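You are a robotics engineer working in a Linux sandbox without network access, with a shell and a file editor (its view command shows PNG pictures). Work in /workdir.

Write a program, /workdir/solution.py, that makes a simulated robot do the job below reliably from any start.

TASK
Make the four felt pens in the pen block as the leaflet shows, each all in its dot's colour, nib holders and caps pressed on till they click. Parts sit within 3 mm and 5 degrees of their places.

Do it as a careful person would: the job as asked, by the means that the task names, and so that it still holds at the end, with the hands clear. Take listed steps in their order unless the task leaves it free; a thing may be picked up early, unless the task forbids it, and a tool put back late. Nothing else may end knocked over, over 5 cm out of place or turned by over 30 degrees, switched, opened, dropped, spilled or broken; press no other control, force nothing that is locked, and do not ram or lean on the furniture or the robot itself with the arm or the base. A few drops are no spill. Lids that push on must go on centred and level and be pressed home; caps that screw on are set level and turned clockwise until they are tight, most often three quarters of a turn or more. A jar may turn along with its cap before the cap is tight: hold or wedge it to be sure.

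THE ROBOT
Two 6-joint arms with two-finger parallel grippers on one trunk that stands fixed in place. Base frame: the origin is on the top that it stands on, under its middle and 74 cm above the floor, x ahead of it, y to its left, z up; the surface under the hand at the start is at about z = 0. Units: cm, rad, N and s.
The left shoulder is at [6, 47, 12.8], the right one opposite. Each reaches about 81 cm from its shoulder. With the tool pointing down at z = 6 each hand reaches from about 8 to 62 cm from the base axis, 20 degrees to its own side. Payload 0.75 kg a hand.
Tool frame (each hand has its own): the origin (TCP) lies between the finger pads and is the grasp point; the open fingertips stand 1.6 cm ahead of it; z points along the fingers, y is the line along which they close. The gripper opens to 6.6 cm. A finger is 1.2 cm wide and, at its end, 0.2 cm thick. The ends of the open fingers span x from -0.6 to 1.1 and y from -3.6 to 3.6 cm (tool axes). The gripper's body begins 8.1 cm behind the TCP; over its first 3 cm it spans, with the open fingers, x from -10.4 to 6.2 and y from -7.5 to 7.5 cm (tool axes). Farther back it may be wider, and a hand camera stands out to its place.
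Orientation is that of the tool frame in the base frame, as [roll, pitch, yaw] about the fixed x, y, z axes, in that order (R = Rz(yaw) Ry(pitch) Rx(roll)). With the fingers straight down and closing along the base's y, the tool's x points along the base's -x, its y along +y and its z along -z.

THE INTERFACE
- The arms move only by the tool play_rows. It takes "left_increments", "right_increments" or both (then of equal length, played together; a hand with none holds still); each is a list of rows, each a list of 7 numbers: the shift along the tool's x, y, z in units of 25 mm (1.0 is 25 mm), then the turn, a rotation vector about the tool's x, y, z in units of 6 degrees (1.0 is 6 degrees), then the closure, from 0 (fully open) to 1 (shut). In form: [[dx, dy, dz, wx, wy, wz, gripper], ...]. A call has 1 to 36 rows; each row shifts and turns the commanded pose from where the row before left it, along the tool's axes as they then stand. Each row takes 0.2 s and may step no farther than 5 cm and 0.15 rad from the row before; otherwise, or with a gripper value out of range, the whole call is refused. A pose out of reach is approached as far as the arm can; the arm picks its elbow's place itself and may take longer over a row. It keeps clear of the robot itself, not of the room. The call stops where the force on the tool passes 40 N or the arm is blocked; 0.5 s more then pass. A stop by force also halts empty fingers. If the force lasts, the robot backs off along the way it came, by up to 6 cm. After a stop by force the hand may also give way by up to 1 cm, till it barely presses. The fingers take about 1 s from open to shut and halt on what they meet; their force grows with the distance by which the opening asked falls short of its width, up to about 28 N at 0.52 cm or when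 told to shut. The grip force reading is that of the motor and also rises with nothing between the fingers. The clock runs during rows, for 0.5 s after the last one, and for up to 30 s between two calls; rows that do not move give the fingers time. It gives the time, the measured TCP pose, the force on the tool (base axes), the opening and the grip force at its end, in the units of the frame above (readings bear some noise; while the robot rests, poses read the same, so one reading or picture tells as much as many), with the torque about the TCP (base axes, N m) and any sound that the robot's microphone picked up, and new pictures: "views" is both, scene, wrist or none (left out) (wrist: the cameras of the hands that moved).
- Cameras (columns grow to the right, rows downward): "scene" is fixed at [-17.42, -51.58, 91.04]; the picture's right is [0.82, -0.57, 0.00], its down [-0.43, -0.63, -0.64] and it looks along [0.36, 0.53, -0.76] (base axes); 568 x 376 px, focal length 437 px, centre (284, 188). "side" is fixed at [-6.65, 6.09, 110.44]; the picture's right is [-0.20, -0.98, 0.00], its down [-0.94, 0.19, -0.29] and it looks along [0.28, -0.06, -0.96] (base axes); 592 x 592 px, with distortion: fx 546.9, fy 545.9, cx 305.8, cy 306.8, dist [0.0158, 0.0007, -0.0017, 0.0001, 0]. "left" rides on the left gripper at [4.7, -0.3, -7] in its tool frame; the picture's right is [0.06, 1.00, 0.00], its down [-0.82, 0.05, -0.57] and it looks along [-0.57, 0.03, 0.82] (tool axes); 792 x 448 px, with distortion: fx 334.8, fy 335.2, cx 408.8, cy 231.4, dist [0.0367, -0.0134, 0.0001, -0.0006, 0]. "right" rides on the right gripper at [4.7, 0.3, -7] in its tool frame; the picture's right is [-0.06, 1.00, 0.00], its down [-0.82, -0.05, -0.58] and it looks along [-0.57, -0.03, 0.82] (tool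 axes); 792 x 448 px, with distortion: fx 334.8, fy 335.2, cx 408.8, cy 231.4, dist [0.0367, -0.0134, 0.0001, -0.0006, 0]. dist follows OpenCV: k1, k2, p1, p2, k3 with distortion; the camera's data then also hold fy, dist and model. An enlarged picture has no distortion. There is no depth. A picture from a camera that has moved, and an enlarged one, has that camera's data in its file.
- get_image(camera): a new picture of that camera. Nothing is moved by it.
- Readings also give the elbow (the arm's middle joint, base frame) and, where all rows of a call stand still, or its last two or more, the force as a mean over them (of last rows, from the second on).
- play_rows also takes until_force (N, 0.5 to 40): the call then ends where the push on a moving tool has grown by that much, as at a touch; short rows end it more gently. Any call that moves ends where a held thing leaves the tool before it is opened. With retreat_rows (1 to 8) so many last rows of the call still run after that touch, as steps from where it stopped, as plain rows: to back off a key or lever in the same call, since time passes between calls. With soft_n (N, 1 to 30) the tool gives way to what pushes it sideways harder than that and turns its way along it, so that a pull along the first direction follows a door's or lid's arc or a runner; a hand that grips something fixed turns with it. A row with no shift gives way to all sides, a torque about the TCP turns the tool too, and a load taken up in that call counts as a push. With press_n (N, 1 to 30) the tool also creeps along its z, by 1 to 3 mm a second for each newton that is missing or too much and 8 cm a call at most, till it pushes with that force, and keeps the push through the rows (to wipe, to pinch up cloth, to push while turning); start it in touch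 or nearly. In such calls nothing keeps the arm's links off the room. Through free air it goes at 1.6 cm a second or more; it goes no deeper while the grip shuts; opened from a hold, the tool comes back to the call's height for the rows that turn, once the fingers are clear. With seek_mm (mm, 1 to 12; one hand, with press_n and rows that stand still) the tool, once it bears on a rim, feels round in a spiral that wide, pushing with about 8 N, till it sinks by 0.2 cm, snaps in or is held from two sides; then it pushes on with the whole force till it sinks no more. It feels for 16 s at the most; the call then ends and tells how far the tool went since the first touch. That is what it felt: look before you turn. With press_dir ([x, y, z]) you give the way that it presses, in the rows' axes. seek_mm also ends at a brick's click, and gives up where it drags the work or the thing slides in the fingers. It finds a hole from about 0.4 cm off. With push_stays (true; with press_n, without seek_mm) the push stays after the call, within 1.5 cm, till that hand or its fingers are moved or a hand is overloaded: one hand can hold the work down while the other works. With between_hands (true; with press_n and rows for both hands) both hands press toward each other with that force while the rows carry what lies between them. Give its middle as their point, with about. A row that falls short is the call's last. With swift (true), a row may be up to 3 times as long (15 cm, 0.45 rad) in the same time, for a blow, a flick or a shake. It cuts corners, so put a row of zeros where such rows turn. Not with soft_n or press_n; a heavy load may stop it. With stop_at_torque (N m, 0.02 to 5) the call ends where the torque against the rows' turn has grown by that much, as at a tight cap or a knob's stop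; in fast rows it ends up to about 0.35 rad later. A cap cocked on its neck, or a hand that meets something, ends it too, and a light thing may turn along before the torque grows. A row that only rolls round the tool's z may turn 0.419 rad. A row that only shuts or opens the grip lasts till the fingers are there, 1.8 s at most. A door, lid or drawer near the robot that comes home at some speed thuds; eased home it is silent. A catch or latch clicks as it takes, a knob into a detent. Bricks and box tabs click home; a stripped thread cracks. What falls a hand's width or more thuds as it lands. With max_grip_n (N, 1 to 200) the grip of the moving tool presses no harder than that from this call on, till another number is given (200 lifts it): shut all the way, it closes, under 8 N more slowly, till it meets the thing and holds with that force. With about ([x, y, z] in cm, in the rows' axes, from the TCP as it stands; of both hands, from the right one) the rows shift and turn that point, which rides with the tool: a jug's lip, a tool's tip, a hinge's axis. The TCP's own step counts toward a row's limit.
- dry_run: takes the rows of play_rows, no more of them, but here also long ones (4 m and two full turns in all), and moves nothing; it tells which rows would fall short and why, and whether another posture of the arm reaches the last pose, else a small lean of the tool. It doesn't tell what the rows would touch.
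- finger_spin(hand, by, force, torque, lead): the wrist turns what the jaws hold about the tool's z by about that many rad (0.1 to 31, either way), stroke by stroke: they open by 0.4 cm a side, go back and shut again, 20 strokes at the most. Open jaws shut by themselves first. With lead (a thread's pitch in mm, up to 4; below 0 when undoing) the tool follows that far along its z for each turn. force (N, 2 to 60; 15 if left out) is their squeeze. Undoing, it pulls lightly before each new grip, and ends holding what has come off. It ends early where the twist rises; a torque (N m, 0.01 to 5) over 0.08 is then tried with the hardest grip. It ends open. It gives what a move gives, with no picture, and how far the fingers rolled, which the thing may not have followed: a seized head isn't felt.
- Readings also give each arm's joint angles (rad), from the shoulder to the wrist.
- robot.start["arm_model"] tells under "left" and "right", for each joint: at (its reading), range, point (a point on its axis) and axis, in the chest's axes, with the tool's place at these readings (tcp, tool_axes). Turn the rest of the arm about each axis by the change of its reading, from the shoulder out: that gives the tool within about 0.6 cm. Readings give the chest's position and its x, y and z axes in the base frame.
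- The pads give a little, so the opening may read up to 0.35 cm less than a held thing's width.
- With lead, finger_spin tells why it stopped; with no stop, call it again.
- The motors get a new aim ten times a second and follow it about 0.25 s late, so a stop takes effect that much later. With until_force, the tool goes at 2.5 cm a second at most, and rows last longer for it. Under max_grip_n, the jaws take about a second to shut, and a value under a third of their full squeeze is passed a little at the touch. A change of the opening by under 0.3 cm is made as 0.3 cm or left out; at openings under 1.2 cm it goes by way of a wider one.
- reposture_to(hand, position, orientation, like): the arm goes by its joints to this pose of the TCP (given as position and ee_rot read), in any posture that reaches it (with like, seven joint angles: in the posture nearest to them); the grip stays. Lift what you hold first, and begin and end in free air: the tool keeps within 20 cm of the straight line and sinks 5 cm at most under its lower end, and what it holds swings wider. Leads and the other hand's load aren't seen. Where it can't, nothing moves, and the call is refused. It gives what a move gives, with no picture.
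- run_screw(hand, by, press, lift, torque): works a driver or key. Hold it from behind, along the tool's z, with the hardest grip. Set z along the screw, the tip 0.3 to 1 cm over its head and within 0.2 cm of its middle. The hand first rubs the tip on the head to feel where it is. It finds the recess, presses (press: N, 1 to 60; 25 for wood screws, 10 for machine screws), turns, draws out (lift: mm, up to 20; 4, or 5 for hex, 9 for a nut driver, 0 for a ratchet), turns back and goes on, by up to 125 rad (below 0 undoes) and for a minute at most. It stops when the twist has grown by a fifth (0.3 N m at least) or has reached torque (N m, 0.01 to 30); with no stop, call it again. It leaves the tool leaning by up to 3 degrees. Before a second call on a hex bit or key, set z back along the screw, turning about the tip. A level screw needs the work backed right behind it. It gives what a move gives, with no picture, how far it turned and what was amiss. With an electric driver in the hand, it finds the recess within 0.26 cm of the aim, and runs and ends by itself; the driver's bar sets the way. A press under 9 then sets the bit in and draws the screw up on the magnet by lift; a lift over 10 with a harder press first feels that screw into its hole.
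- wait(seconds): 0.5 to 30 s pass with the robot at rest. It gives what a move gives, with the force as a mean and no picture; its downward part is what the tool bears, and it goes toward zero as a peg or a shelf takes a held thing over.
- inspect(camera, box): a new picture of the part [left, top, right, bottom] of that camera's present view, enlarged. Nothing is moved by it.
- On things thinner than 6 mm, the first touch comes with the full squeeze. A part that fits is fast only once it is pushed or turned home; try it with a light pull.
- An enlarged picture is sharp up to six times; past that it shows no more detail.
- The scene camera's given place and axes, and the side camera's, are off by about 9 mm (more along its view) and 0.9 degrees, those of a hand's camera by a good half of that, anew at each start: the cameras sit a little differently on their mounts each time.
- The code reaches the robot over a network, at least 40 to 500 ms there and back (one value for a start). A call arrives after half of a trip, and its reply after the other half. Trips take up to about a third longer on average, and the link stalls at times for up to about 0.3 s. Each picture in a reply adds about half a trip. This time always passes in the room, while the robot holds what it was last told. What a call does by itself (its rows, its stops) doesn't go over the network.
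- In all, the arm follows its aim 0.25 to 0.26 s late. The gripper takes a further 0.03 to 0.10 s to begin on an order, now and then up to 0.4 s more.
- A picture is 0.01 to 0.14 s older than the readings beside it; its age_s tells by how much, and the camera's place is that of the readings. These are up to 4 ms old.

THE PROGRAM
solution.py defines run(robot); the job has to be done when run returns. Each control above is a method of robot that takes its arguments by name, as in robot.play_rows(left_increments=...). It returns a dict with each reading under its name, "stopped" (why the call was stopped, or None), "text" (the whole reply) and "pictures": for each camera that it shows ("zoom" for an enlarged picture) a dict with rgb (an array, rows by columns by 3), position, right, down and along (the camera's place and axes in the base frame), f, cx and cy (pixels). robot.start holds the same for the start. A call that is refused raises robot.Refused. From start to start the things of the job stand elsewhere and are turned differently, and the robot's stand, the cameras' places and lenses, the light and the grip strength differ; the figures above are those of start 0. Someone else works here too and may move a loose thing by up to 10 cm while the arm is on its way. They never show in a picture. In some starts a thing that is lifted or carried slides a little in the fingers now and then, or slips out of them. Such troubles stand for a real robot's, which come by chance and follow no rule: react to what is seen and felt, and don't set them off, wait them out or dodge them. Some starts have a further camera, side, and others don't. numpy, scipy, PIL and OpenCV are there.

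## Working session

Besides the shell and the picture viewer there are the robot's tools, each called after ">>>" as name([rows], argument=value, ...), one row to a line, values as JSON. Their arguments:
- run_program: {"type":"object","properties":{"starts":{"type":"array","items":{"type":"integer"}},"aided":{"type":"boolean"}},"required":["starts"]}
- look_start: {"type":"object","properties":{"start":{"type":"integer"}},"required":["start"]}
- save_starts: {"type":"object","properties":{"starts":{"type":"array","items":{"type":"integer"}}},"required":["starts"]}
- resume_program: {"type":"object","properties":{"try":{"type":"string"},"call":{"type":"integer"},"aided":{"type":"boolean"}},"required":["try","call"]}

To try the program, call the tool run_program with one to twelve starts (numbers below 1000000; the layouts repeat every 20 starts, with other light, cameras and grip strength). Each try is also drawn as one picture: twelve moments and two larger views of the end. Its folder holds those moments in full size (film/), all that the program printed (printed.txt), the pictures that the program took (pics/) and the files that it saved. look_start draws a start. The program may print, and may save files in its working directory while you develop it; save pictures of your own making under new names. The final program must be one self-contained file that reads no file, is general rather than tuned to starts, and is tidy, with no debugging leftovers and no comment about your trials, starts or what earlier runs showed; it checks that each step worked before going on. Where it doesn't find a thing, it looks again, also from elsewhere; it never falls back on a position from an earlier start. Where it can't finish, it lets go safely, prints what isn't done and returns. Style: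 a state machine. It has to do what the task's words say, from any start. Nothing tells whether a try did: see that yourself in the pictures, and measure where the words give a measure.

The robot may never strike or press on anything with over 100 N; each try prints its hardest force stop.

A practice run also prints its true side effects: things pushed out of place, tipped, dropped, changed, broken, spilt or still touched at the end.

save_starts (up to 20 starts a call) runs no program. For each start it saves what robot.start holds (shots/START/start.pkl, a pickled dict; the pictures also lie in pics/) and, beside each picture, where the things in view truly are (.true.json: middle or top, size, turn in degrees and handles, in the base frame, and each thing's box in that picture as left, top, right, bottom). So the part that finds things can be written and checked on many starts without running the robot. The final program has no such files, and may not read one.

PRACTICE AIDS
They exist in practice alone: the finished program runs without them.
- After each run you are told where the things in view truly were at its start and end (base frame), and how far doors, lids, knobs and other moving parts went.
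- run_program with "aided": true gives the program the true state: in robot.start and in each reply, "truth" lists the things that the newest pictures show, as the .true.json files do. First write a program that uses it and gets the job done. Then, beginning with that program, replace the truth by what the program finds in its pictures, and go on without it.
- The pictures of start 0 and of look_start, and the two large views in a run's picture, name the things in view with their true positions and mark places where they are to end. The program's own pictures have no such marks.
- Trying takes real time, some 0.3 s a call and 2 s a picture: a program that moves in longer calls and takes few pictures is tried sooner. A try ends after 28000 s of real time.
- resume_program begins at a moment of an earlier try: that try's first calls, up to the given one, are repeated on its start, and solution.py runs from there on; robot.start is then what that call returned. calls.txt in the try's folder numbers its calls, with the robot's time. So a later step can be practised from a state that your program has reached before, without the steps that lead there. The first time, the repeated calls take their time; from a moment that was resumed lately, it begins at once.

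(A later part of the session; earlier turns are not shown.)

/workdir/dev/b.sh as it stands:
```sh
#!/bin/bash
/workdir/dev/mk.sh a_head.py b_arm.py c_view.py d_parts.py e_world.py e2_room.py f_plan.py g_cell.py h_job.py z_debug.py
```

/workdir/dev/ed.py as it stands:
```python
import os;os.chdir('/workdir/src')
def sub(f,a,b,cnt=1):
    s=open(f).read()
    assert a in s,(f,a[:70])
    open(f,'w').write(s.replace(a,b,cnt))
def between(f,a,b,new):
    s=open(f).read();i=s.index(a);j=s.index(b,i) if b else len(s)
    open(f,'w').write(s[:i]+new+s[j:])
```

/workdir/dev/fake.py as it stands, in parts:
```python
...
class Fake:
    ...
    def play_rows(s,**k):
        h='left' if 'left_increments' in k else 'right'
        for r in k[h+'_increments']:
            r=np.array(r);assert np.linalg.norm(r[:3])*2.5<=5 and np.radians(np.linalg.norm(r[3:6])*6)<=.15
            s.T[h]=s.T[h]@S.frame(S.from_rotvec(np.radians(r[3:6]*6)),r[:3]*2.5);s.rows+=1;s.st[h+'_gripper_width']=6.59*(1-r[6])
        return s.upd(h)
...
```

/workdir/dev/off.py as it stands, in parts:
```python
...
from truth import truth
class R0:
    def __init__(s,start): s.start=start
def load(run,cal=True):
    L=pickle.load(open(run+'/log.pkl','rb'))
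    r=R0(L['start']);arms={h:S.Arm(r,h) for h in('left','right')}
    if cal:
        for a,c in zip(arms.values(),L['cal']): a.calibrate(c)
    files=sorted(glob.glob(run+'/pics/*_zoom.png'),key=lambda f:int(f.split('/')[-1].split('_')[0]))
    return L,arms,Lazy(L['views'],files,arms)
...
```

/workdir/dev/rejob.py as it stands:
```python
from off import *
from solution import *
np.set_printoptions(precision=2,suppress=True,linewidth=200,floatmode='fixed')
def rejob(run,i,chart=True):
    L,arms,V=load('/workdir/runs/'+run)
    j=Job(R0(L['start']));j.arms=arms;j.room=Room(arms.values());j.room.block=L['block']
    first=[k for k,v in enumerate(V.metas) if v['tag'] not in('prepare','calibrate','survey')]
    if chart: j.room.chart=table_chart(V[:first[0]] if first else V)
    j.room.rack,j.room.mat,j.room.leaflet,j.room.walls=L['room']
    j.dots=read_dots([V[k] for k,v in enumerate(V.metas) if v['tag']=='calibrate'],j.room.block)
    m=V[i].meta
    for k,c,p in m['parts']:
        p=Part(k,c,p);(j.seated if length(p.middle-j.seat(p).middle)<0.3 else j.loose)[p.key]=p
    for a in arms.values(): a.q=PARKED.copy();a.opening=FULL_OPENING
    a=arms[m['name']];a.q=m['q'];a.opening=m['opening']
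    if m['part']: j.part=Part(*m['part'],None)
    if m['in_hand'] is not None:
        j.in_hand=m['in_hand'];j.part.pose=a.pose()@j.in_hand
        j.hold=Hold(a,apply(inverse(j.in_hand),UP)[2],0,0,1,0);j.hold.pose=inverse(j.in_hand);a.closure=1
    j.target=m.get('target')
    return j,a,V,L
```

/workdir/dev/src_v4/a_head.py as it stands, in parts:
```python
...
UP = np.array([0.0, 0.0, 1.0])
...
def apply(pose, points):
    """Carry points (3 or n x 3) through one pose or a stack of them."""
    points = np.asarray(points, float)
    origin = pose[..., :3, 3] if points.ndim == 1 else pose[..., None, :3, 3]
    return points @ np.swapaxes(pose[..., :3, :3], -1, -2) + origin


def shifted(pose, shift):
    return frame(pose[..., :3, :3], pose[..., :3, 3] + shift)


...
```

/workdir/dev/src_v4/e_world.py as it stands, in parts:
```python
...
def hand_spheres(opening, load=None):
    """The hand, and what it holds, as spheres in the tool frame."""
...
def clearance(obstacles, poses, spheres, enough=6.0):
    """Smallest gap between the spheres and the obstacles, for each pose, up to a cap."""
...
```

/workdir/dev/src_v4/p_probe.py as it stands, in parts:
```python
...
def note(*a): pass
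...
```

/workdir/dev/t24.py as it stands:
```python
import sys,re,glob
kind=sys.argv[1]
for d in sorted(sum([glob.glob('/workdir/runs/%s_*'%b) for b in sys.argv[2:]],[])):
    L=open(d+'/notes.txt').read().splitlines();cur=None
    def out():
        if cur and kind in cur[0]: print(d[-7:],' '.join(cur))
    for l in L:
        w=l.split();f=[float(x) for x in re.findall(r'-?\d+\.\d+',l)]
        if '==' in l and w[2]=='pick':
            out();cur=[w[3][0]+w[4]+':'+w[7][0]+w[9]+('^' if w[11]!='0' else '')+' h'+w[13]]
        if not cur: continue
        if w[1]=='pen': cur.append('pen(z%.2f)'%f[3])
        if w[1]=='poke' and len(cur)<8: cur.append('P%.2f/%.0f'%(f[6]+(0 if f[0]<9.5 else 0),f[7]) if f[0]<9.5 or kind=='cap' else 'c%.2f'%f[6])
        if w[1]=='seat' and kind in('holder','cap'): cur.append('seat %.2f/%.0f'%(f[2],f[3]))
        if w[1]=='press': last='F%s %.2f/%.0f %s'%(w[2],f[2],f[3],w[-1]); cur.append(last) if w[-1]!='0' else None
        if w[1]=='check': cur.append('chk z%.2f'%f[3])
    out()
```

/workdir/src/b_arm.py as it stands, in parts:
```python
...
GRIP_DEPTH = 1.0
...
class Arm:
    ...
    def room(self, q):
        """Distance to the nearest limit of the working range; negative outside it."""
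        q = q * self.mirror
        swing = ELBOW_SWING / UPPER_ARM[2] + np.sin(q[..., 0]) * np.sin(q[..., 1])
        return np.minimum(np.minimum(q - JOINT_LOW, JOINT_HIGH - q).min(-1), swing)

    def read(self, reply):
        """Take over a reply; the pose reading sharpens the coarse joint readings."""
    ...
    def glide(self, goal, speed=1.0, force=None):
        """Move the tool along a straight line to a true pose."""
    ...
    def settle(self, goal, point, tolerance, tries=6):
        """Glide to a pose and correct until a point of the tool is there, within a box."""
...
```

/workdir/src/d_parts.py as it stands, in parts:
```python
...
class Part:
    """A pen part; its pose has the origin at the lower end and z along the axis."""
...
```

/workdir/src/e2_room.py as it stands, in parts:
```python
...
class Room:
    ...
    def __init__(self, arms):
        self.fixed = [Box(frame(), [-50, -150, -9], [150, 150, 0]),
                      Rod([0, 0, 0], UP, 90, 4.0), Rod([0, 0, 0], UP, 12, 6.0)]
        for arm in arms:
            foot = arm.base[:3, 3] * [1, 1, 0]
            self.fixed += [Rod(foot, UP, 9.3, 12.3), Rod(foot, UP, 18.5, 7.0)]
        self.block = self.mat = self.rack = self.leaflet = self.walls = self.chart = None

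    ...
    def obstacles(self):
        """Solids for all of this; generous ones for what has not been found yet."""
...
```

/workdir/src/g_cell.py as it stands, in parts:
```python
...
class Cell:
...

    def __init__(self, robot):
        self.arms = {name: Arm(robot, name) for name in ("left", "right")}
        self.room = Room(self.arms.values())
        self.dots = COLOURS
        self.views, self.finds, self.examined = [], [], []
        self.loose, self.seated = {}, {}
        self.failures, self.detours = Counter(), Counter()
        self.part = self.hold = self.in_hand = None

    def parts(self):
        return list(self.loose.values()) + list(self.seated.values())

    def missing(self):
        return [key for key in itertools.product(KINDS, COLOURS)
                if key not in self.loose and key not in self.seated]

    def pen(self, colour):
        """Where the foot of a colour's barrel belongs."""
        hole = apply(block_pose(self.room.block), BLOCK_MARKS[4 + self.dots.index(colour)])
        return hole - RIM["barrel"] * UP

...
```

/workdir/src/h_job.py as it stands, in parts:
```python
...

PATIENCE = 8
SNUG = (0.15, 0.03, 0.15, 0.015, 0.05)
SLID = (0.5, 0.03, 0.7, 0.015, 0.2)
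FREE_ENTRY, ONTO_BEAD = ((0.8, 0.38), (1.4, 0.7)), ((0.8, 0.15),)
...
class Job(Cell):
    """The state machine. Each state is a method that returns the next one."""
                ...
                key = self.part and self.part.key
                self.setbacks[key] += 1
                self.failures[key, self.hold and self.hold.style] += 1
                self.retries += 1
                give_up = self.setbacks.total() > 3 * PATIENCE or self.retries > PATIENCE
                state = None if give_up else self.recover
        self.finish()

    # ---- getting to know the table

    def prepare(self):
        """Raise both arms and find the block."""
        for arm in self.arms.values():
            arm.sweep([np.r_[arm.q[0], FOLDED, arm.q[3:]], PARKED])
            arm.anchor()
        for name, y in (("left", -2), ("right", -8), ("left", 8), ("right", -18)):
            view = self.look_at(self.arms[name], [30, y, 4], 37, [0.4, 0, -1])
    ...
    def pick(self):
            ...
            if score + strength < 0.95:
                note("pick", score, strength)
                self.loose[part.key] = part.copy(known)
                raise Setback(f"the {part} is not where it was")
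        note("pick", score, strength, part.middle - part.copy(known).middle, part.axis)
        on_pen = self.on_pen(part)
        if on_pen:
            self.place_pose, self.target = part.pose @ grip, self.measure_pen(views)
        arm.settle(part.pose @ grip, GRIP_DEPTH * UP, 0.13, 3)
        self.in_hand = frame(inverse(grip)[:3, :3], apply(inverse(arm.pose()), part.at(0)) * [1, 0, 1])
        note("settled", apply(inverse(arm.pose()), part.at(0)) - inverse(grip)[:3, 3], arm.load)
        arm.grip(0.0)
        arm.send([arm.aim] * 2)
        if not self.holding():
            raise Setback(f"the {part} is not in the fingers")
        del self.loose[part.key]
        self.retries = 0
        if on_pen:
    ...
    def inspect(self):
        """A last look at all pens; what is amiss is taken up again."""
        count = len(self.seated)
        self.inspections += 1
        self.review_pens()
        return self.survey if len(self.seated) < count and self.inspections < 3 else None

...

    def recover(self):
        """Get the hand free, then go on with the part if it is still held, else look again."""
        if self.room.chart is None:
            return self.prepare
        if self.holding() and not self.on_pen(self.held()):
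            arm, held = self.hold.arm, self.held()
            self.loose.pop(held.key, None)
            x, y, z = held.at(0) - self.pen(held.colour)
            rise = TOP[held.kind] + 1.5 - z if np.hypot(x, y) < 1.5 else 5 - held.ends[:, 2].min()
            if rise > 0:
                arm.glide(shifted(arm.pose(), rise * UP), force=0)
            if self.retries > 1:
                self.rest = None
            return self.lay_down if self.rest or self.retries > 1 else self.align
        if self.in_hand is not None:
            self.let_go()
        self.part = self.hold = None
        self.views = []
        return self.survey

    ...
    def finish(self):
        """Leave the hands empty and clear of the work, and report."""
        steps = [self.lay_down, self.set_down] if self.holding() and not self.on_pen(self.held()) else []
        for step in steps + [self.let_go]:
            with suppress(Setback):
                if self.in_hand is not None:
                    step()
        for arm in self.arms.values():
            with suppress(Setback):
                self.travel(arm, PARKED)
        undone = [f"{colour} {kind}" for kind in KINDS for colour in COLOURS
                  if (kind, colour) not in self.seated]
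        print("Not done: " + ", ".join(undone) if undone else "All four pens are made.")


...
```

View /tmp/ov.png

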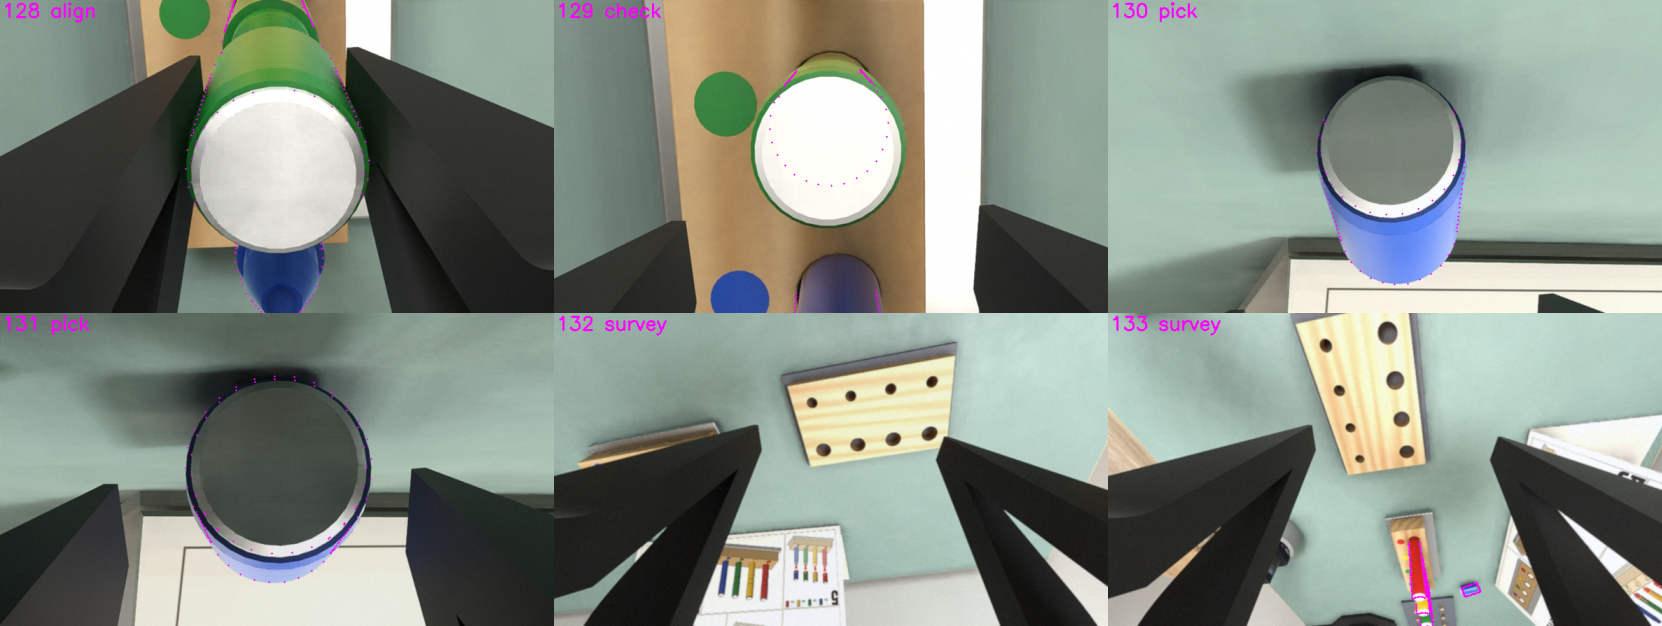

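```bash
cd /workdir/dev; cat > t44.py <<'EOF'
from rejob import *
run,i=sys.argv[1],int(sys.argv[2])
j,a,V,L=rejob(run,i,False)
for m in L['moves']:
    if m['v'] in(i-1,i,i+1):
        pose=a.pose(m['q']);goal=a.pose(m['aims'][-1])
        sp=hand_spheres(3.1);P=apply(pose,sp[:,:3]);low=P[:,2]-sp[:,3]
        obs=j.obstacles(a,j.part and j.loose.get(j.part.key))
        g=[(round(float(clearance([o],pose[None],sp)[0]),2),type(o).__name__+str(k)) for k,o in enumerate(obs)]
        print(m['v'],m['tag'],len(m['aims']),pose[:3,3],goal[:3,3],pose[:3,2],'low',low.min().round(2),sp[low.argmin()],sorted(g)[:3])
        print('    ',re.findall(m['name']+r'_wrist_force.*|'+m['name']+'_torque.*|'+m['name']+'_elbow.*',m['text']))
        if 'stopped' in m['text']: break
print(j.room.mat,j.room.block)
EOF
python3 t44.py 020_start52 131
```

```text
130 pick 1 [ 27.89 -14.54  18.88] [ 28.18 -14.47  20.35] [-0.01  0.27 -0.96] low 17.17 [-0.55  1.70  1.60  0.00] [(2.56, 'Part37'), (3.61, 'Part33'), (4.26, 'Part34')]
     ['right_wrist_force: [0.7, 1.7, -1.9]', 'right_torque: [0.1, -0.04, -0.04]', 'right_elbow: [9.52, -42.79, 42.91]']
130 pick 22 [ 32.93 -29.18   5.68] [ 33.00 -29.06   6.11] [ 0.78  0.19 -0.59] low 4.27 [ 0.55 -1.70  1.60  0.00] [(3.89, 'Box10'), (4.1, 'Rod18'), (4.15, 'Part34')]
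     ['right_wrist_force: [0.2, 1.8, -1.7]', 'right_torque: [-0.01, -0.12, -0.11]', 'right_elbow: [7.71, -45.03, 43.3]']
131 pick 6 [ 35.32 -28.67   3.11] [ 35.73 -28.38   3.60] [ 0.79  0.21 -0.57] low 1.74 [0.55 1.70 1.60 0.00] [(1.66, 'Box10'), (1.74, 'Box0'), (1.79, 'Rod18')]
     ['right_wrist_force: [-1.3, -1.5, 2.8]', 'right_torque: [0.03, 0.17, -0.04]', 'right_elbow: [11.8, -41.08, 42.21]']
132 pick 5 [ 36.97 -27.81   2.15] [ 37.76 -27.59   2.18] [ 0.76  0.22 -0.61] low 0.73 [0.55 1.70 1.60 0.00] [(0.73, 'Box0'), (1.61, 'Box10'), (1.95, 'Box7')]
     ['right_wrist_force: [0.1, -0.4, 3.0]', 'right_torque: [-0.04, 0.11, 0.05]', 'right_elbow: [13.2, -40.51, 41.81]']
[ 27.53 -43.04  -0.00] [ 27.88 -10.64   4.20  -0.00]
```

```bash
cd /workdir/dev; sed -n '/^v14[0-9]/p' ../runs/020_start52/notes.txt | cut -c1-160 | grep -v review; cat > t45.py <<'EOF'
from rejob import *
j,a,V,L=rejob('020_start52',131,False)
for i in (130,131,132,143,144,145):
    m=V.metas[i];print(i,m['tag'],[(p[0],p[1],Part(*p).middle,Part(*p).axis) for p in m['parts'] if p[:2]==('cap','blue')])
for m in L['moves']:
    if m['v']==132 and m['tag']=='pick':
        print(m['text']);print(a.pose(m['aims'])[:,:3,3]);print(m['q0'],m['q']);print(m['aims'])
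EOF
python3 t45.py; grep -n "stopped\|40 N" ../runs/020_start52/calls.txt | cut -c1-200; ls ../runs/020_start52/film
```

```text
v142 found [] [26.38 21.36 -0.03] [ 27.53 -43.04  -0.00] [46.88 -7.64 -0.06] (np.float64(68.75), np.float64(-78.5))
v142 ways [3.9]
v142 == pick blue cap cpu 97 right lean 45 roll 3 h 2.3
v144 pick 0.82 0.70 [0.01 0.15 0.44] [-0.97 -0.26 -0.02]
v144 settled [-0.03 -0.04  0.09] 1.50
v144 lookouts [6.00 0.00 0.00] 0.76 [-0.00 -6.00  0.00] 0.76
v145 held 0.71 1 [-0.04  0.04  0.05  0.01 -0.00]
v146 held 0.73 1 [-0.01 -0.01  0.01 -0.00  0.00]
v146 pen 0.72 [ 0.05  0.01 -0.11] [-0.00 -0.01  1.00]
v147 held 0.70 1 [ 0.01  0.01  0.00  0.00 -0.00]
v147 poke 12.58 [-0.03 -0.01  0.32] [-0.12 -0.03 -0.78] 2.20
v147 seat [-0.03  0.01  0.08] 2.20 0
v147 heard: snap
v147 press 6 [-0.01  0.06 -0.10] 11.70 1
v148 check 0.75 [-0.07  0.02 -0.04] [-0.01  0.00  1.00]
v148 == inspect None cpu 99 
130 pick [('cap', 'blue', array([ 38.40, -27.75,   1.15]), array([-0.97, -0.25,  0.04]))]
131 pick [('cap', 'blue', array([ 38.51, -27.64,   1.38]), array([-0.97, -0.26, -0.02]))]
132 survey [('cap', 'blue', array([ 38.54, -27.61,   1.25]), array([-0.96, -0.27,  0.06]))]
143 pick [('cap', 'blue', array([ 38.51, -27.81,   0.92]), array([-0.97, -0.24,  0.02]))]
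144 pick [('cap', 'blue', array([ 38.54, -27.65,   1.44]), array([-0.96, -0.26, -0.02]))]
145 align []
clock: 969.4
left_position: [24.52, 47.06, 33.89]
left_ee_rot: [-3.136, 0.089, 3.133]
left_wrist_force: [0.0, -0.1, -0.5]
left_torque: [-0.02, -0.02, 0.01]
left_gripper_width: 6.57
left_grasp_force: 0.1
left_joint angles: [-0.01, -0.55, 0.0, 1.698, 0.007, 1.906, -0.016]
left_elbow: [-4.6, 46.9, 41.49]
right_position: [37.3, -29.01, 2.0]
right_ee_rot: [3.14, 0.912, -2.915]
right_wrist_force: [0.1, -0.4, 3.0]
right_torque: [-0.04, 0.11, 0.05]
right_gripper_width: 3.08
right_grasp_force: 0.1
right_joint angles: [0.735, 0.127, 0.0, 2.613, -2.375, 0.585, 2.793]
right_elbow: [13.2, -40.51, 41.81]
right joints allow a turn about the tool's z of: [0.175, -5.76]
chest position: [-0.0, -0.01, 12.79]
chest axes: [[1.0, 0.0001, 0.0], [-0.0001, 1.0, 0.0], [0.0, 0.0, 1.0]]
stops so far: 1, the hardest at 40 N
stopped in row 5 (right hand): the force on the tool passed its limit at 40 N (the readings are from after the stop); the commanded pose is now the measured one
[[ 35.97 -28.20   3.12]
 [ 36.78 -27.93   2.69]
 [ 37.43 -27.71   2.35]
 [ 37.76 -27.59   2.18]
 [ 37.76 -27.59   2.18]]
[ 0.79  0.08  2.69 -2.33  0.68  2.81] [ 0.74  0.13  2.61 -2.37  0.58  2.79]
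[[ 0.78  0.09  2.66 -2.34  0.65  2.79]
 [ 0.75  0.11  2.63 -2.36  0.61  2.79]
 [ 0.73  0.13  2.60 -2.37  0.57  2.78]
 [ 0.72  0.14  2.58 -2.37  0.56  2.77]
 [ 0.72  0.14  2.58 -2.37  0.56  2.77]]
00_0s.png
01_47s.png
02_71s.png
03_121s.png
04_209s.png
05_265s.png
06_367s.png
07_454s.png
08_627s.png
09_861s.png
10_955s.png
11_1097s.png
```

```bash
cd /workdir/dev; cat ../src/p_probe.py; cat mk.sh; python3 - <<'EOF'
import cv2,numpy as np,glob
fs=sorted(glob.glob('/workdir/runs/020_start52/film/*.png'));print([cv2.imread(f).shape for f in fs][:2])
im=np.hstack([cv2.imread(fs[k]) for k in (8,9,10)]);cv2.imwrite('/tmp/f.png',im)
EOF
grep -n "" ../runs/020_start52/calls.txt | sed -n '505,530p' | cut -c1-100
```

```text
import pickle
def note(*a): pass
def run(robot):
    job = Job(robot)
    for arm in job.arms.values():
        arm.sweep([np.r_[arm.q[0], FOLDED, arm.q[3:]], PARKED])
        arm.anchor()
    rng = np.random.default_rng(0)
    out = []
    for name, count in (("right", 700), ("left", 200)):
        arm = job.arms[name]
        s = 1 if name == "right" else -1
        done = 0
        while done < count:
            p = np.array([rng.uniform(2, 30), s * rng.uniform(-56, -6), rng.choice([1.0, 2.0, 4.0, 8.0, 14.0])])
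            pose = frame(hand_rotation(rng.uniform(0, 6.28), np.radians(rng.choice([0, 15, 25, 35, 45, 55, 65, 78])), rng.choice([0, np.pi])), p)
            q = arm.solve(pose)
            m = q * arm.mirror
            if not (np.all(m > [-1.5, -1.5, 0.56, -2.4, 0.25, -3.0]) and np.all(m < [2.2, 1.3, 3.0, 2.4, 2.1, 3.0])):
                continue
            up = arm.solve(shifted(pose, 10 * UP))
            if np.abs(up - q).max() > 1: continue
            path = np.vstack([np.linspace(arm.q, up, 14)[1:], np.linspace(up, q, 4)[1:]])
            rows, last = [], arm.aim
            for aim in arm.base @ links(path)[2]:
                step = twist(last, aim); back = last[:3, :3].T
                rows.append(np.r_[back @ step[:3] / 2.5, np.degrees(back @ step[3:]) / 6, 0.5].tolist()); last = aim
            try:
                text = robot.dry_run(**{name + "_increments": rows})["text"]
            except robot.Refused as e:
                text = "REFUSED " + str(e)
            out.append((name, q, pose, path, text)); done += 1
    pickle.dump(out, open("probe.pkl", "wb"))
    for o in out[:12]: print(o[1].round(2), o[4][:400])
#!/bin/bash
cd /workdir/src && cat "$@" > ../solution.py && python3 -m py_compile ../solution.py && wc -l ../solution.py
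[(400, 640, 3), (400, 640, 3)]
505:505 964.6 s play_rows
506:506 964.8 s inspect
507:507 967.1 s play_rows
508:508 967.3 s inspect
509:509 969.4 s play_rows
510:510 974.9 s play_rows
511:511 978.0 s play_rows
512:512 978.2 s inspect
513:513 981.9 s play_rows
514:514 982.1 s inspect
515:515 984.9 s play_rows
516:516 985.1 s inspect
517:517 987.2 s play_rows
518:518 987.4 s inspect
519:519 991.9 s play_rows
520:520 994.8 s play_rows
521:521 997.0 s play_rows
522:522 997.2 s inspect
523:523 1000.0 s play_rows
524:524 1000.3 s inspect
525:525 1003.2 s play_rows
526:526 1003.4 s inspect
527:527 1006.6 s play_rows
528:528 1006.8 s inspect
529:529 1009.7 s play_rows
530:530 1009.9 s inspect
```

View /tmp/f.png

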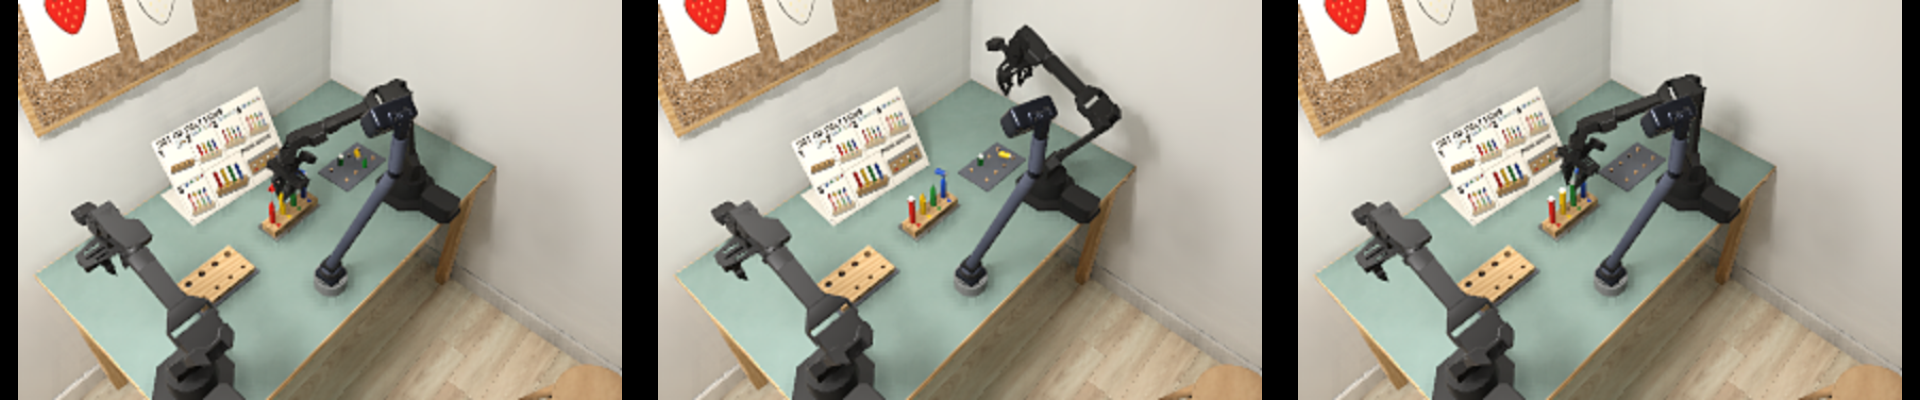

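```bash
cd /workdir; cat > solution.py <<'EOF'
import numpy as np
def run(robot):
    g = 1 - 3.1 / 6.59
    for k in range(14):
        r = robot.play_rows(right_increments=[[0, 0, 0.1, 0, 0, 0, g], [0, 0, 0, 0, 0, 0, g]])
        print(k, r["right_position"], r["right_ee_rot"], r["right_wrist_force"], r["right_torque"], r["right_joint angles"], r["stopped"])
        if r["stopped"]:
            break
        if np.linalg.norm(r["right_wrist_force"]) > 22:
            break
    robot.inspect(camera="scene", box=[260, 180, 460, 320])
    robot.get_image(camera="right")
EOF
```

```text
(no output)
```

>>> resume_program(try="020_start52", call=508)

```text
start 52: the program ran to its end; ended at 981 s after 13 calls; force stops 0; side effects: none; picture: runs/021_start52/film.png
truly, at the start (base frame, cm): red pen barrel middle [29.2, 19.5, 5.3], turned -91.0 degrees; red ink core middle [22.3, 24.7, 5.7], turned -91.0 degrees; yellow pen barrel middle [29.4, 29.5, 5.3], turned -91.0 degrees; yellow ink core middle [22.1, 14.7, 5.7], turned -91.0 degrees; green pen barrel middle [29.1, 14.5, 5.3], turned -91.0 degrees; green ink core middle [22.4, 29.7, 5.7], turned -91.0 degrees; blue pen barrel middle [29.3, 24.5, 5.3], turned -91.0 degrees; blue ink core middle [22.2, 19.7, 5.7], turned -91.0 degrees; red nib holder middle [34.9, -55.7, 0.9], turned -170.0 degrees; red jumbo cap middle [40.1, -16.1, 1.1], turned 104.0 degrees; yellow nib holder middle [23.5, -40.5, 3.1], turned -90.0 degrees; yellow jumbo cap middle [28.3, -47.7, 1.9], turned 163.0 degrees; green nib holder middle [23.5, -45.5, 3.1], turned -90.0 degrees; green jumbo cap middle [30.5, -40.5, 2.8], turned -90.0 degrees; blue nib holder middle [22.3, -61.0, 0.9], turned -98.0 degrees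; blue jumbo cap middle [37.8, -27.6, 1.1], turned 15.0 degrees
truly, at the end (base frame, cm): red pen barrel middle [27.4, -3.3, 5.5], turned -30.0 degrees; red ink core middle [27.4, -3.2, 6.3], turned 0.0 degrees; yellow pen barrel middle [27.4, -8.0, 5.5], turned 75.0 degrees; yellow ink core middle [27.4, -8.0, 6.3], turned -9.0 degrees; green pen barrel middle [27.4, -12.9, 5.5], turned 100.0 degrees; green ink core middle [27.5, -12.9, 6.3], turned -61.0 degrees; blue pen barrel middle [27.4, -17.7, 5.5], turned 9.0 degrees; blue ink core middle [27.5, -17.7, 6.3], turned -50.0 degrees; red nib holder middle [27.4, -3.3, 11.3], turned -35.0 degrees; red jumbo cap middle [27.4, -3.3, 12.6], turned -40.0 degrees; yellow nib holder middle [27.4, -8.1, 11.3], turned 150.0 degrees; yellow jumbo cap middle [27.4, -8.1, 12.6], turned -156.0 degrees; green nib holder middle [27.4, -12.9, 11.3], turned -180.0 degrees; green jumbo cap middle [27.4, -12.9, 12.6], turned 161.0 degrees; blue nib holder middle [27.4, -17.7, 11.3], turned -22.0 degrees; blue jumbo cap middle [37.8, -27.6, 1.1], turned 15.0 degrees
0 [35.91, -29.8, 2.85] [-3.133, 0.967, -2.925] [-1.7, -0.8, 2.8] [0.03, 0.06, 0.0] [0.787, 0.091, 0.0, 2.679, -2.337, 0.677, 2.812] None
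1 [36.07, -29.79, 2.76] [-3.135, 0.969, -2.927] [-1.6, -1.8, 1.7] [0.02, 0.08, -0.02] [0.782, 0.099, 0.0, 2.674, -2.346, 0.679, 2.819] None
2 [36.24, -29.7, 2.56] [-3.131, 0.97, -2.925] [-1.5, -1.4, 2.2] [0.0, 0.14, 0.01] [0.782, 0.113, 0.0, 2.669, -2.354, 0.689, 2.827] None
3 [36.36, -29.69, 2.45] [-3.127, 0.971, -2.92] [-1.9, -1.5, 2.1] [0.03, 0.1, -0.02] [0.777, 0.12, 0.0, 2.667, -2.365, 0.689, 2.831] None
4 [36.55, -29.62, 2.28] [-3.127, 0.971, -2.92] [-1.8, -1.9, 2.1] [0.01, 0.18, -0.01] [0.771, 0.131, 0.0, 2.66, -2.374, 0.691, 2.838] None
5 [36.74, -29.57, 2.08] [-3.127, 0.969, -2.92] [-1.9, -1.4, 2.6] [-0.02, 0.21, -0.02] [0.768, 0.143, 0.0, 2.655, -2.384, 0.695, 2.847] None
6 [37.08, -29.55, 2.11] [-3.126, 0.972, -2.918] [-2.0, -0.5, 1.7] [0.0, 0.02, -0.04] [0.757, 0.15, 0.0, 2.646, -2.395, 0.695, 2.847] None
7 [37.18, -29.38, 1.87] [-3.131, 0.97, -2.922] [-5.4, -3.0, 5.3] [0.04, 0.19, 0.01] [0.757, 0.162, 0.0, 2.641, -2.407, 0.696, 2.861] None
8 [37.34, -29.29, 1.87] [-3.133, 0.974, -2.922] [-5.8, -2.5, 7.1] [0.06, 0.13, 0.06] [0.756, 0.168, 0.0, 2.635, -2.412, 0.698, 2.864] None
9 [37.44, -29.17, 1.88] [-3.138, 0.979, -2.923] [-12.3, -7.4, 15.4] [0.18, 0.33, 0.21] [0.754, 0.173, 0.0, 2.632, -2.423, 0.705, 2.873] None
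10 [37.64, -28.99, 1.86] [-3.142, 0.983, -2.923] [-15.4, -7.4, 16.6] [0.14, 0.25, 0.2] [0.752, 0.178, 0.0, 2.627, -2.429, 0.707, 2.878] None
```

```bash
cd /workdir/dev; grep -c "0.6 \* UP" ../src/h_job.py; python3 - <<'EOF'
from ed import *
s=open('h_job.py').read()
if 'if not part.standing:\n            arm.glide(shifted(part.pose @ grip' not in s:
    sub('h_job.py','''        arm.settle(part.pose @ grip, GRIP_DEPTH * UP, 0.13, 3)
''','''        if not part.standing:
            arm.glide(shifted(part.pose @ grip, 0.7 * UP))
        arm.settle(part.pose @ grip, GRIP_DEPTH * UP, 0.13, 3)
''')
EOF
./b.sh; python3 - <<'EOF'
import pickle
L=pickle.load(open('/workdir/runs/020_start47/log.pkl','rb'));print([(i,v['tag']) for i,v in enumerate(L['views'])][-4:])
EOF
python3 ov.py 020_start47 136,137 1.0 2 raw; sed -n '/^v13[0-9]/p' ../runs/020_start47/notes.txt | cut -c1-120 | tail -14
```

```text
1
2133 ../solution.py
[(134, 'align'), (135, 'check'), (136, 'inspect'), (137, 'inspect')]
v134 held 0.71 1 [ 0.00 -0.00 -0.01 -0.00  0.00]
v134 poke 12.58 [0.04 0.00 0.41] [ 0.05  0.06 -0.73] 1.60
v134 seat [0.11 0.14 0.19] 1.30 0
v134 press 6 [0.10 0.08 0.03] 4.20 0
v134 heard: snap
v134 press 10 [ 0.09  0.07 -0.18] 13.30 1
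v135 check 0.79 [ 0.03  0.09 -0.11] [-0.01 -0.00  1.00]
v135 == inspect None cpu 89 
v137 review red cap 0.87 [-0.03 -0.33  0.02]
v137 review yellow cap 0.86 [-0.15  0.14  0.02]
v137 review green cap 0.87 [-0.01 -0.03 -0.00]
v137 review blue cap 0.87 [-0.09  0.02  0.01]
v137 == finish None cpu 91 
v137 cpu 91.19
```

View /tmp/ov.png

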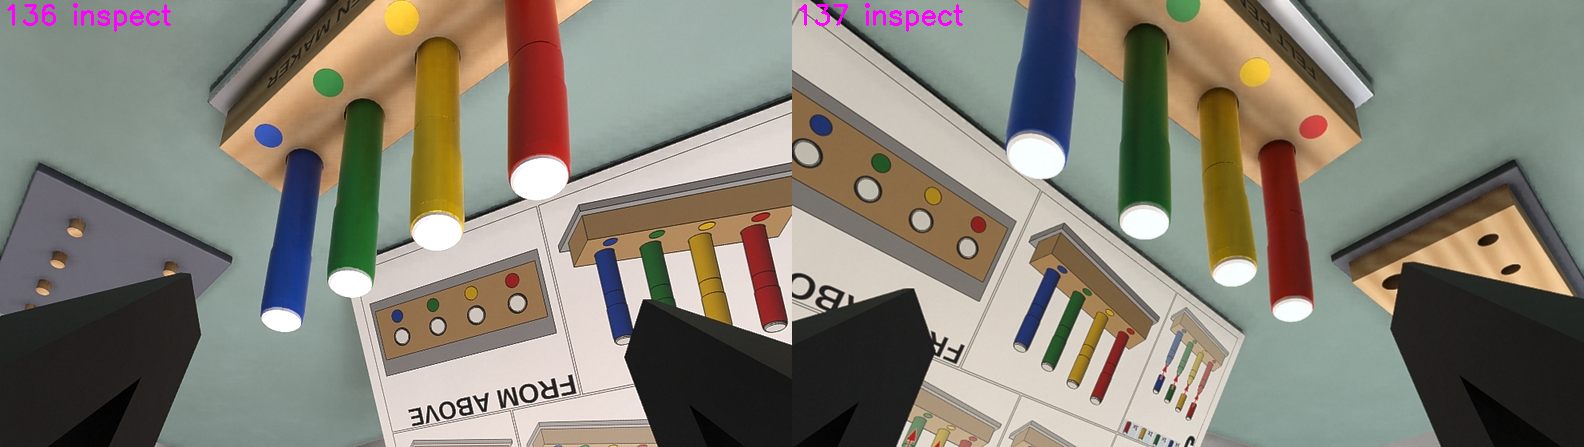

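```bash
cd /workdir/dev; for d in ../runs/019_* ../runs/020_*; do python3 - $d <<'EOF'
import sys,re,numpy as np
L=open(sys.argv[1]+'/notes.txt').read().splitlines()
i=max(k for k,l in enumerate(L) if '== inspect' in l)
o=[[float(x) for x in re.findall(r'-?\d+\.\d+',l)] for l in L[i:] if 'review' in l]
o=np.array(o);d=o[:,1:3]-np.median(o[:,1:3],0)
print(sys.argv[1][-11:],np.hypot(*d.T).round(2),o[:,3],o[:,0].min())
EOF
done; python3 t24.py holder 020 | cut -c1-170
```

```text
019_start37 [0.09 0.02 0.02 0.05] [-0.11 -0.12 -0.1  -0.07] 0.83
019_start38 [0.02 0.02 0.03 0.09] [-0.08  0.02  0.03  0.1 ] 0.82
019_start39 [0.03 0.01 0.05 0.02] [-0.   -0.01 -0.04 -0.09] 0.76
019_start50 [0.07 0.15 0.09 0.06] [0.1  0.11 0.09 0.04] 0.78
019_start51 [0.04 0.13 0.06 0.15] [-0.02  0.02 -0.05 -0.06] 0.8
019_start56 [0.02 0.   0.05 0.05] [-0.1  -0.04 -0.04 -0.03] 0.79
020_start40 [0.05 0.04 0.04 0.05] [ 0.01  0.01 -0.03 -0.04] 0.67
020_start41 [0.03 0.05 0.01 0.01] [-0.05 -0.03 -0.01 -0.03] 0.83
020_start42 [0.01 0.03 0.02 0.06] [0.04 0.06 0.08 0.13] 0.83
020_start43 [0.04 0.04 0.02 0.04] [-0.11 -0.06 -0.03  0.  ] 0.84
020_start44 [0.04 0.04 0.02 0.09] [0.03 0.03 0.03 0.03] 0.84
020_start45 [0.02 0.01 0.01 0.01] [0.07 0.09 0.09 0.11] 0.86
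020_start46 [0.06 0.06 0.01 0.05] [0.07 0.09 0.08 0.11] 0.8
020_start47 [0.33 0.17 0.06 0.04] [ 0.02  0.02 -0.    0.01] 0.86
020_start48 [0.09 0.01 0.02 0.02] [ 0.04  0.02 -0.01 -0.04] 0.83
020_start49 [0.02 0.06 0.02 0.  ] [-0.06 -0.04 -0.05 -0.04] 0.85
020_start52 [0.09 0.04 0.05 0.08] [0.11 0.11 0.06 0.07] 0.84
020_start53 [0.01 0.1  0.06 0.04] [-0.01  0.01  0.02  0.01] 0.86
start40 rholder:l65^ h0.8 pen(z-0.08) c-0.76 P-0.38/6 seat 0.41/6 F10 -0.18/12 1 chk z-0.14
start40 gholder:r15^ h1.1 pen(z0.01) c-0.83 P-0.29/9 seat 0.48/9 F10 -0.10/12 1 chk z-0.04
start40 bholder:l120 h1.1
start40 bholder:r65^ h1.1 pen(z-0.06) c-0.79 P-0.27/6 seat 0.51/7 F10 -0.12/12 1 chk z-0.08
start40 yholder:r105 h1.1
start40 yholder:l65^ h1.1 pen(z-0.05) c-0.92 P-0.31/7 seat 0.48/7 F14 -0.15/14 1 chk z-0.12
start41 yholder:r15^ h1.1 pen(z-0.01) c-0.82 P-0.25/7 seat 0.53/6 F14 -0.08/13 1 chk z-0.04
start41 gholder:r15^ h1.1 pen(z-0.01) c-0.78 P-0.26/6 seat 0.45/11 F14 -0.10/14 1 chk z-0.08
start41 bholder:r55^ h1.1 pen(z-0.06) c-0.77 P-0.26/6 seat 0.52/6 F14 -0.15/16 1 chk z-0.12
start41 rholder:r105^ h0.8
start41 rholder:l55^ h1.1 pen(z-0.04) c-0.73 P-0.32/7 seat 0.45/5 F14 -0.17/15 1 chk z-0.09
start42 yholder:r0 h1.1 pen(z-0.02) c-0.90 P-0.41/12 seat 0.35/5 F14 -0.13/14 1 chk z-0.00
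start42 gholder:r45^ h0.8 pen(z-0.03) c-0.94 P-0.33/6 seat 0.43/10 F14 -0.18/17 1 chk z-0.07
start42 bholder:r55^ h0.8 pen(z-0.04) c-0.77 P-0.30/5 seat 0.46/7 F10 -0.17/10 1 chk z-0.15
start42 rholder:r105 h1.1
start42 rholder:l45^ h0.8 pen(z-0.03) c-0.76 P-0.30/8 seat 0.47/9 F14 -0.11/18 1 chk z-0.04
start43 yholder:r15^ h1.1 pen(z0.00) c-1.34 P-0.25/7 seat 0.38/8 F10 -0.04/14 1 chk z-0.00
start43 gholder:r15^ h1.1 pen(z-0.03) c-0.96 P-0.30/10 seat 0.41/11 F14 -0.09/18 1 chk z-0.06
start43 bholder:r55^ h1.1 pen(z-0.07) c-0.76 P-0.29/6 seat 0.46/7 F14 -0.13/14 1 chk z-0.08
start43 rholder:r105 h0.8
start43 rholder:l55^ h1.1 pen(z-0.05) c-0.86 P-0.32/8 seat 0.44/8 F10 -0.14/13 1 chk z-0.07
start44 gholder:r78^ h1.1 pen(z-0.07) c-1.17 P-0.33/8 seat 0.45/7 F10 -0.14/11 1 chk z-0.08
start44 bholder:r55^ h1.1 pen(z-0.01) c-0.82 P-0.34/6 seat 0.43/5 F14 -0.21/15 1 chk z-0.17
start44 rholder:r105 h1.1
start44 rholder:l45^ h0.8 pen(z-0.05) c-0.79 P-0.33/8 seat 0.46/7 F14 -0.14/17 1 chk z-0.09
start44 yholder:r90 h0.8
start44 yholder:r45^ h1.1 pen(z-0.08) c-0.73 P-0.21/6 seat 0.56/7 F14 -0.07/16 1 chk z-0.02
start45 rholder:r35^ h1.1 pen(z-0.03) c-0.75 P-0.20/8 seat 0.57/7 F18 -0.09/16 1 chk z-0.04
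start45 yholder:r0 h1.1 pen(z-0.01) c-0.88 P-0.36/10 seat 0.38/10 F10 -0.06/12 1 chk z0.01
start45 gholder:r15^ h1.5 pen(z-0.02) c-0.73 P-0.29/8 seat 0.51/9 F14 -0.10/15 1 chk z-0.08
start45 bholder:r55^ h0.8 pen(z-0.06) c-0.77 P-0.33/6 seat 0.44/7 F14 -0.19/15 1 chk z-0.12
start46 yholder:r0 h1.1 pen(z0.01) c-1.17 P-0.44/14 seat 0.32/12 F10 -0.05/16 1 chk z0.02
start46 gholder:r15^ h1.5 pen(z-0.02) c-0.66 P-0.24/7 seat 0.52/8 F14 -0.06/15 1 chk z-0.06
start46 bholder:r55^ h1.1 pen(z-0.06) c-0.92 P-0.36/7 seat 0.37/8 F10 -0.18/13 1 chk z-0.17
start46 rholder:r90 h0.8
start46 rholder:l45^ h1.1 pen(z-0.05) c-0.78 P0.02/12 P-0.25/7 seat 0.50/9 F14 -0.08/16 1 chk z-0.01
start47 rholder:r55 h1.1 pen(z-0.01) c-0.82 P-0.19/5 seat 0.62/4
start47 rholder:l15^ h1.1 pen(z-0.01) P-0.64/6 seat 0.16/4 F6 0.01/9 1 chk z0.04
start47 gholder:r15^ h1.1 pen(z-0.02) c-0.86 P-0.42/10 seat 0.39/6 F18 -0.20/16 1 chk z-0.01
start47 yholder:r65^ h1.5 pen(z-0.07) c-0.59 P-0.16/4 seat 0.56/5 F30 -0.06/34 1 chk z0.06
start47 bholder:r55^ h1.1 pen(z-0.06) c-0.59 P-0.30/7 seat 0.46/7 F14 -0.04/11 1 chk z0.01
start48 rholder:r45^ h1.5 pen(z-0.06) c-0.82 P-0.25/4 seat 0.55/1 F14 -0.10/12 1 chk z-0.04
start48 yholder:r55^ h0.8 pen(z-0.02) c-0.82 P-0.25/6 seat 0.52/6 F14 -0.11/15 1 chk z-0.14
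start48 gholder:r55^ h0.8 pen(z-0.04) c-0.93 P-0.23/7 seat 0.55/6 F14 -0.12/15 1 chk z-0.16
start48 bholder:r65^ h0.8 pen(z-0.08) c-0.86 P-0.35/6 seat 0.40/7 F14 -0.19/16 1 chk z-0.09
start49 rholder:r45^ h0.8 pen(z-0.04) c-0.72 P-0.24/5 seat 0.54/6 F14 -0.11/14 1 chk z-0.09
start49 yholder:r55^ h1.1 pen(z-0.05) c-0.70 P0.02/7 P-0.23/7 seat 0.48/6 F14 -0.11/14 1 chk z-0.04
start49 gholder:r55^ h1.1 pen(z-0.03) c-0.82 P-0.26/6 seat 0.50/6 F14 -0.13/15 1 chk z-0.09
start49 bholder:r105^ h1.1
start49 bholder:r45^ h1.1 pen(z-0.04) c-0.77 P-0.25/6 seat 0.50/8 F14 -0.14/15 1 chk z-0.13
start52 rholder:r55^ h0.8 pen(z-0.00) c-0.91 P-0.06/9 P-0.36/9 seat 0.41/10 F10 -0.15/13 1 chk z-0.10
start52 yholder:r15^ h1.1 pen(z-0.02) c-0.84 P-0.30/9 seat 0.47/10 F10 -0.07/11 1 chk z0.04
start52 gholder:r15^ h1.1 pen(z-0.03) c-0.84 P-0.32/10 seat 0.46/7 F14 -0.11/16 1 chk z-0.04
start52 bholder:r65^ h0.8 pen(z-0.02) c-0.78 P-0.31/8 seat 0.47/8 F14 -0.12/17 1 chk z-0.11
start53 yholder:r15^ h1.1 pen(z-0.03) c-0.91 P-0.29/9 seat 0.49/10 F10 -0.00/10 1 chk z-0.01
start53 gholder:r15^ h1.1 pen(z-0.03) c-0.70 P-0.23/8 seat 0.54/7 F14 -0.07/14 1 chk z-0.04
start53 rholder:r105^ h1.1
start53 rholder:l45^ h1.1 pen(z-0.03) c-0.69 P-0.29/7 seat 0.49/5 F14 -0.10/14 1 chk z-0.11
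start53 bholder:r105 h1.1
start53 bholder:r45^ h0.8 pen(z-0.04) c-0.83 P-0.27/8 seat 0.47/8 F10 -0.09/12 1 chk z-0.10
```

```bash
cd /workdir/dev; cat ../runs/020_*/printed.txt | sort | uniq -c; python3 - <<'EOF'
from ed import *
between('h_job.py','    def __init__(self, robot):\n        super().__init__(robot)','    # ---- getting to know','''    def __init__(self, robot):
        super().__init__(robot)
        self.troubles = Setback, robot.Refused, ValueError
        self.pick_pose = self.place_pose = self.rest = self.target = None
        self.setbacks = Counter()
        self.surveys = self.inspections = self.retries = 0
        self.clicked = set()

    def run(self):
        state = self.prepare
        for _ in range(MOST_STATES):
            try:
                state = state()
            except self.troubles as trouble:
                state = self.take_stock(trouble)
            if state is None:
                break
        self.finish()

''')
sub('h_job.py','''    def recover(self):''','''    def take_stock(self, trouble):
        """Count a setback against the part and the hold; gives the next state, None to give up."""
        note("SETBACK", trouble)
        print(f"Setback: {trouble}.")
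        key = self.part and self.part.key
        self.setbacks[key] += 1
        self.failures[key, self.hold and self.hold.style] += 1
        self.retries += 1
        give_up = self.setbacks.total() > 3 * PATIENCE or self.retries > PATIENCE
        return None if give_up else self.recover

    def recover(self):''')
sub('h_job.py','PATIENCE = 8\n','PATIENCE = 8\nMOST_STATES = 600\n')
sub('h_job.py','suppress(Setback)','suppress(*self.troubles)',2)
EOF
sed -i 's/^class R0:/class R0:\n    class Refused(Exception): pass/' off.py
cat > final.py <<'EOF'
import re,ast
order='a_head.py b_arm.py c_view.py d_parts.py e_world.py e2_room.py f_plan.py g_cell.py h_job.py'.split()
s='\n\n'.join(open('/workdir/src/'+f).read().strip('\n')+'\n' for f in order)
s=re.sub(r'(?m)^ *note\(.*\n','',s)
s=re.sub(r'(?m)^ *above = self.tip\(\).*\n','',s)
s=s[:s.index('def run(robot):')]+'def run(robot):\n    Job(robot).run()\n'
s=re.sub(r'\n{4,}','\n\n\n',s)
ast.parse(s)
open('/workdir/dev/final_solution.py','w').write(s)
for i,l in enumerate(s.splitlines(),1):
    if len(l)>100 or l!=l.rstrip(): print(i,len(l),l)
t=ast.parse(s)
defs=[n.name for n in ast.walk(t) if isinstance(n,(ast.FunctionDef,ast.ClassDef))]+[x.id for n in t.body if isinstance(n,ast.Assign) for tg in n.targets for x in ast.walk(tg) if isinstance(x,ast.Name)]
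defs+=[x.attr for x in ast.walk(t) if isinstance(x,ast.Attribute) and isinstance(x.ctx,ast.Store)]
loads={x.id for x in ast.walk(t) if isinstance(x,ast.Name) and isinstance(x.ctx,ast.Load)}|{x.attr for x in ast.walk(t) if isinstance(x,ast.Attribute) and isinstance(x.ctx,ast.Load)}
print('unused',sorted({d for d in defs if d not in loads and not d.startswith('__')}))
for f in ast.walk(t):
    if isinstance(f,ast.FunctionDef):
        st={x.id for x in ast.walk(f) if isinstance(x,ast.Name) and isinstance(x.ctx,ast.Store)}|{a.arg for a in f.args.args}
        ld={x.id for x in ast.walk(f) if isinstance(x,ast.Name) and isinstance(x.ctx,ast.Load)}
        if st-ld-{'_','self'}: print(f.name,st-ld-{'_','self'})
print(len(s.splitlines()),'lines')
EOF
python3 final.py
```

```text
     12 All four pens are made.
      1 Setback: the red cap is not where it was.
      1 Setback: the red holder did not click.
      1 Setback: the right arm stopped: stopped in row 5 (right hand): the force on the tool passed its limit at 40 N (the readings are from after the stop); the commanded pose is now the measured one.
      2 Setback: the yellow cap is not where it was.
759 102         """Where rays from the eye meet the part (1 is at the points), and if it is coloured there."""
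1340 101     poses = part.pose @ frame(turn(2, headings)) @ np.array([hold.pose for hold in choices])[:, None]
1422 101                  and (part.colour != around.colour or length((part.middle - around.middle)[:2]) > 1)]
1702 101         strength, _ = sharpen(part, views, doubt * [0.7, 0.7, 0.7, 1, 1], pivot, self.parts(), floor)
1749 102         doubt = np.array([0.4, 0.4, 0.2, 0.02, 0.02] if part.standing else [0.3, 0.4, 0.4, 0.1, 0.06])
1772 103         self.in_hand = frame(inverse(grip)[:3, :3], apply(inverse(arm.pose()), part.at(0)) * [1, 0, 1])
1790 109         return not part.long and part.axis[2] > 0.9 and np.hypot(x, y) < 0.8 and 7 < z < TOP[part.kind] - 0.5
1872 103             merit -= 2 * (clearance(obstacles, shifted(hover, share * offsets), spheres, 1.0) < needed)
1884 101                 weight = (np.eye(3) - np.outer(ray, ray)) / (0.02 + 0.005 * length(mark - foot)) ** 2
2055 105         steps = [self.lay_down, self.set_down] if self.holding() and not self.on_pen(self.held()) else []
unused ['table']
2069 lines
```

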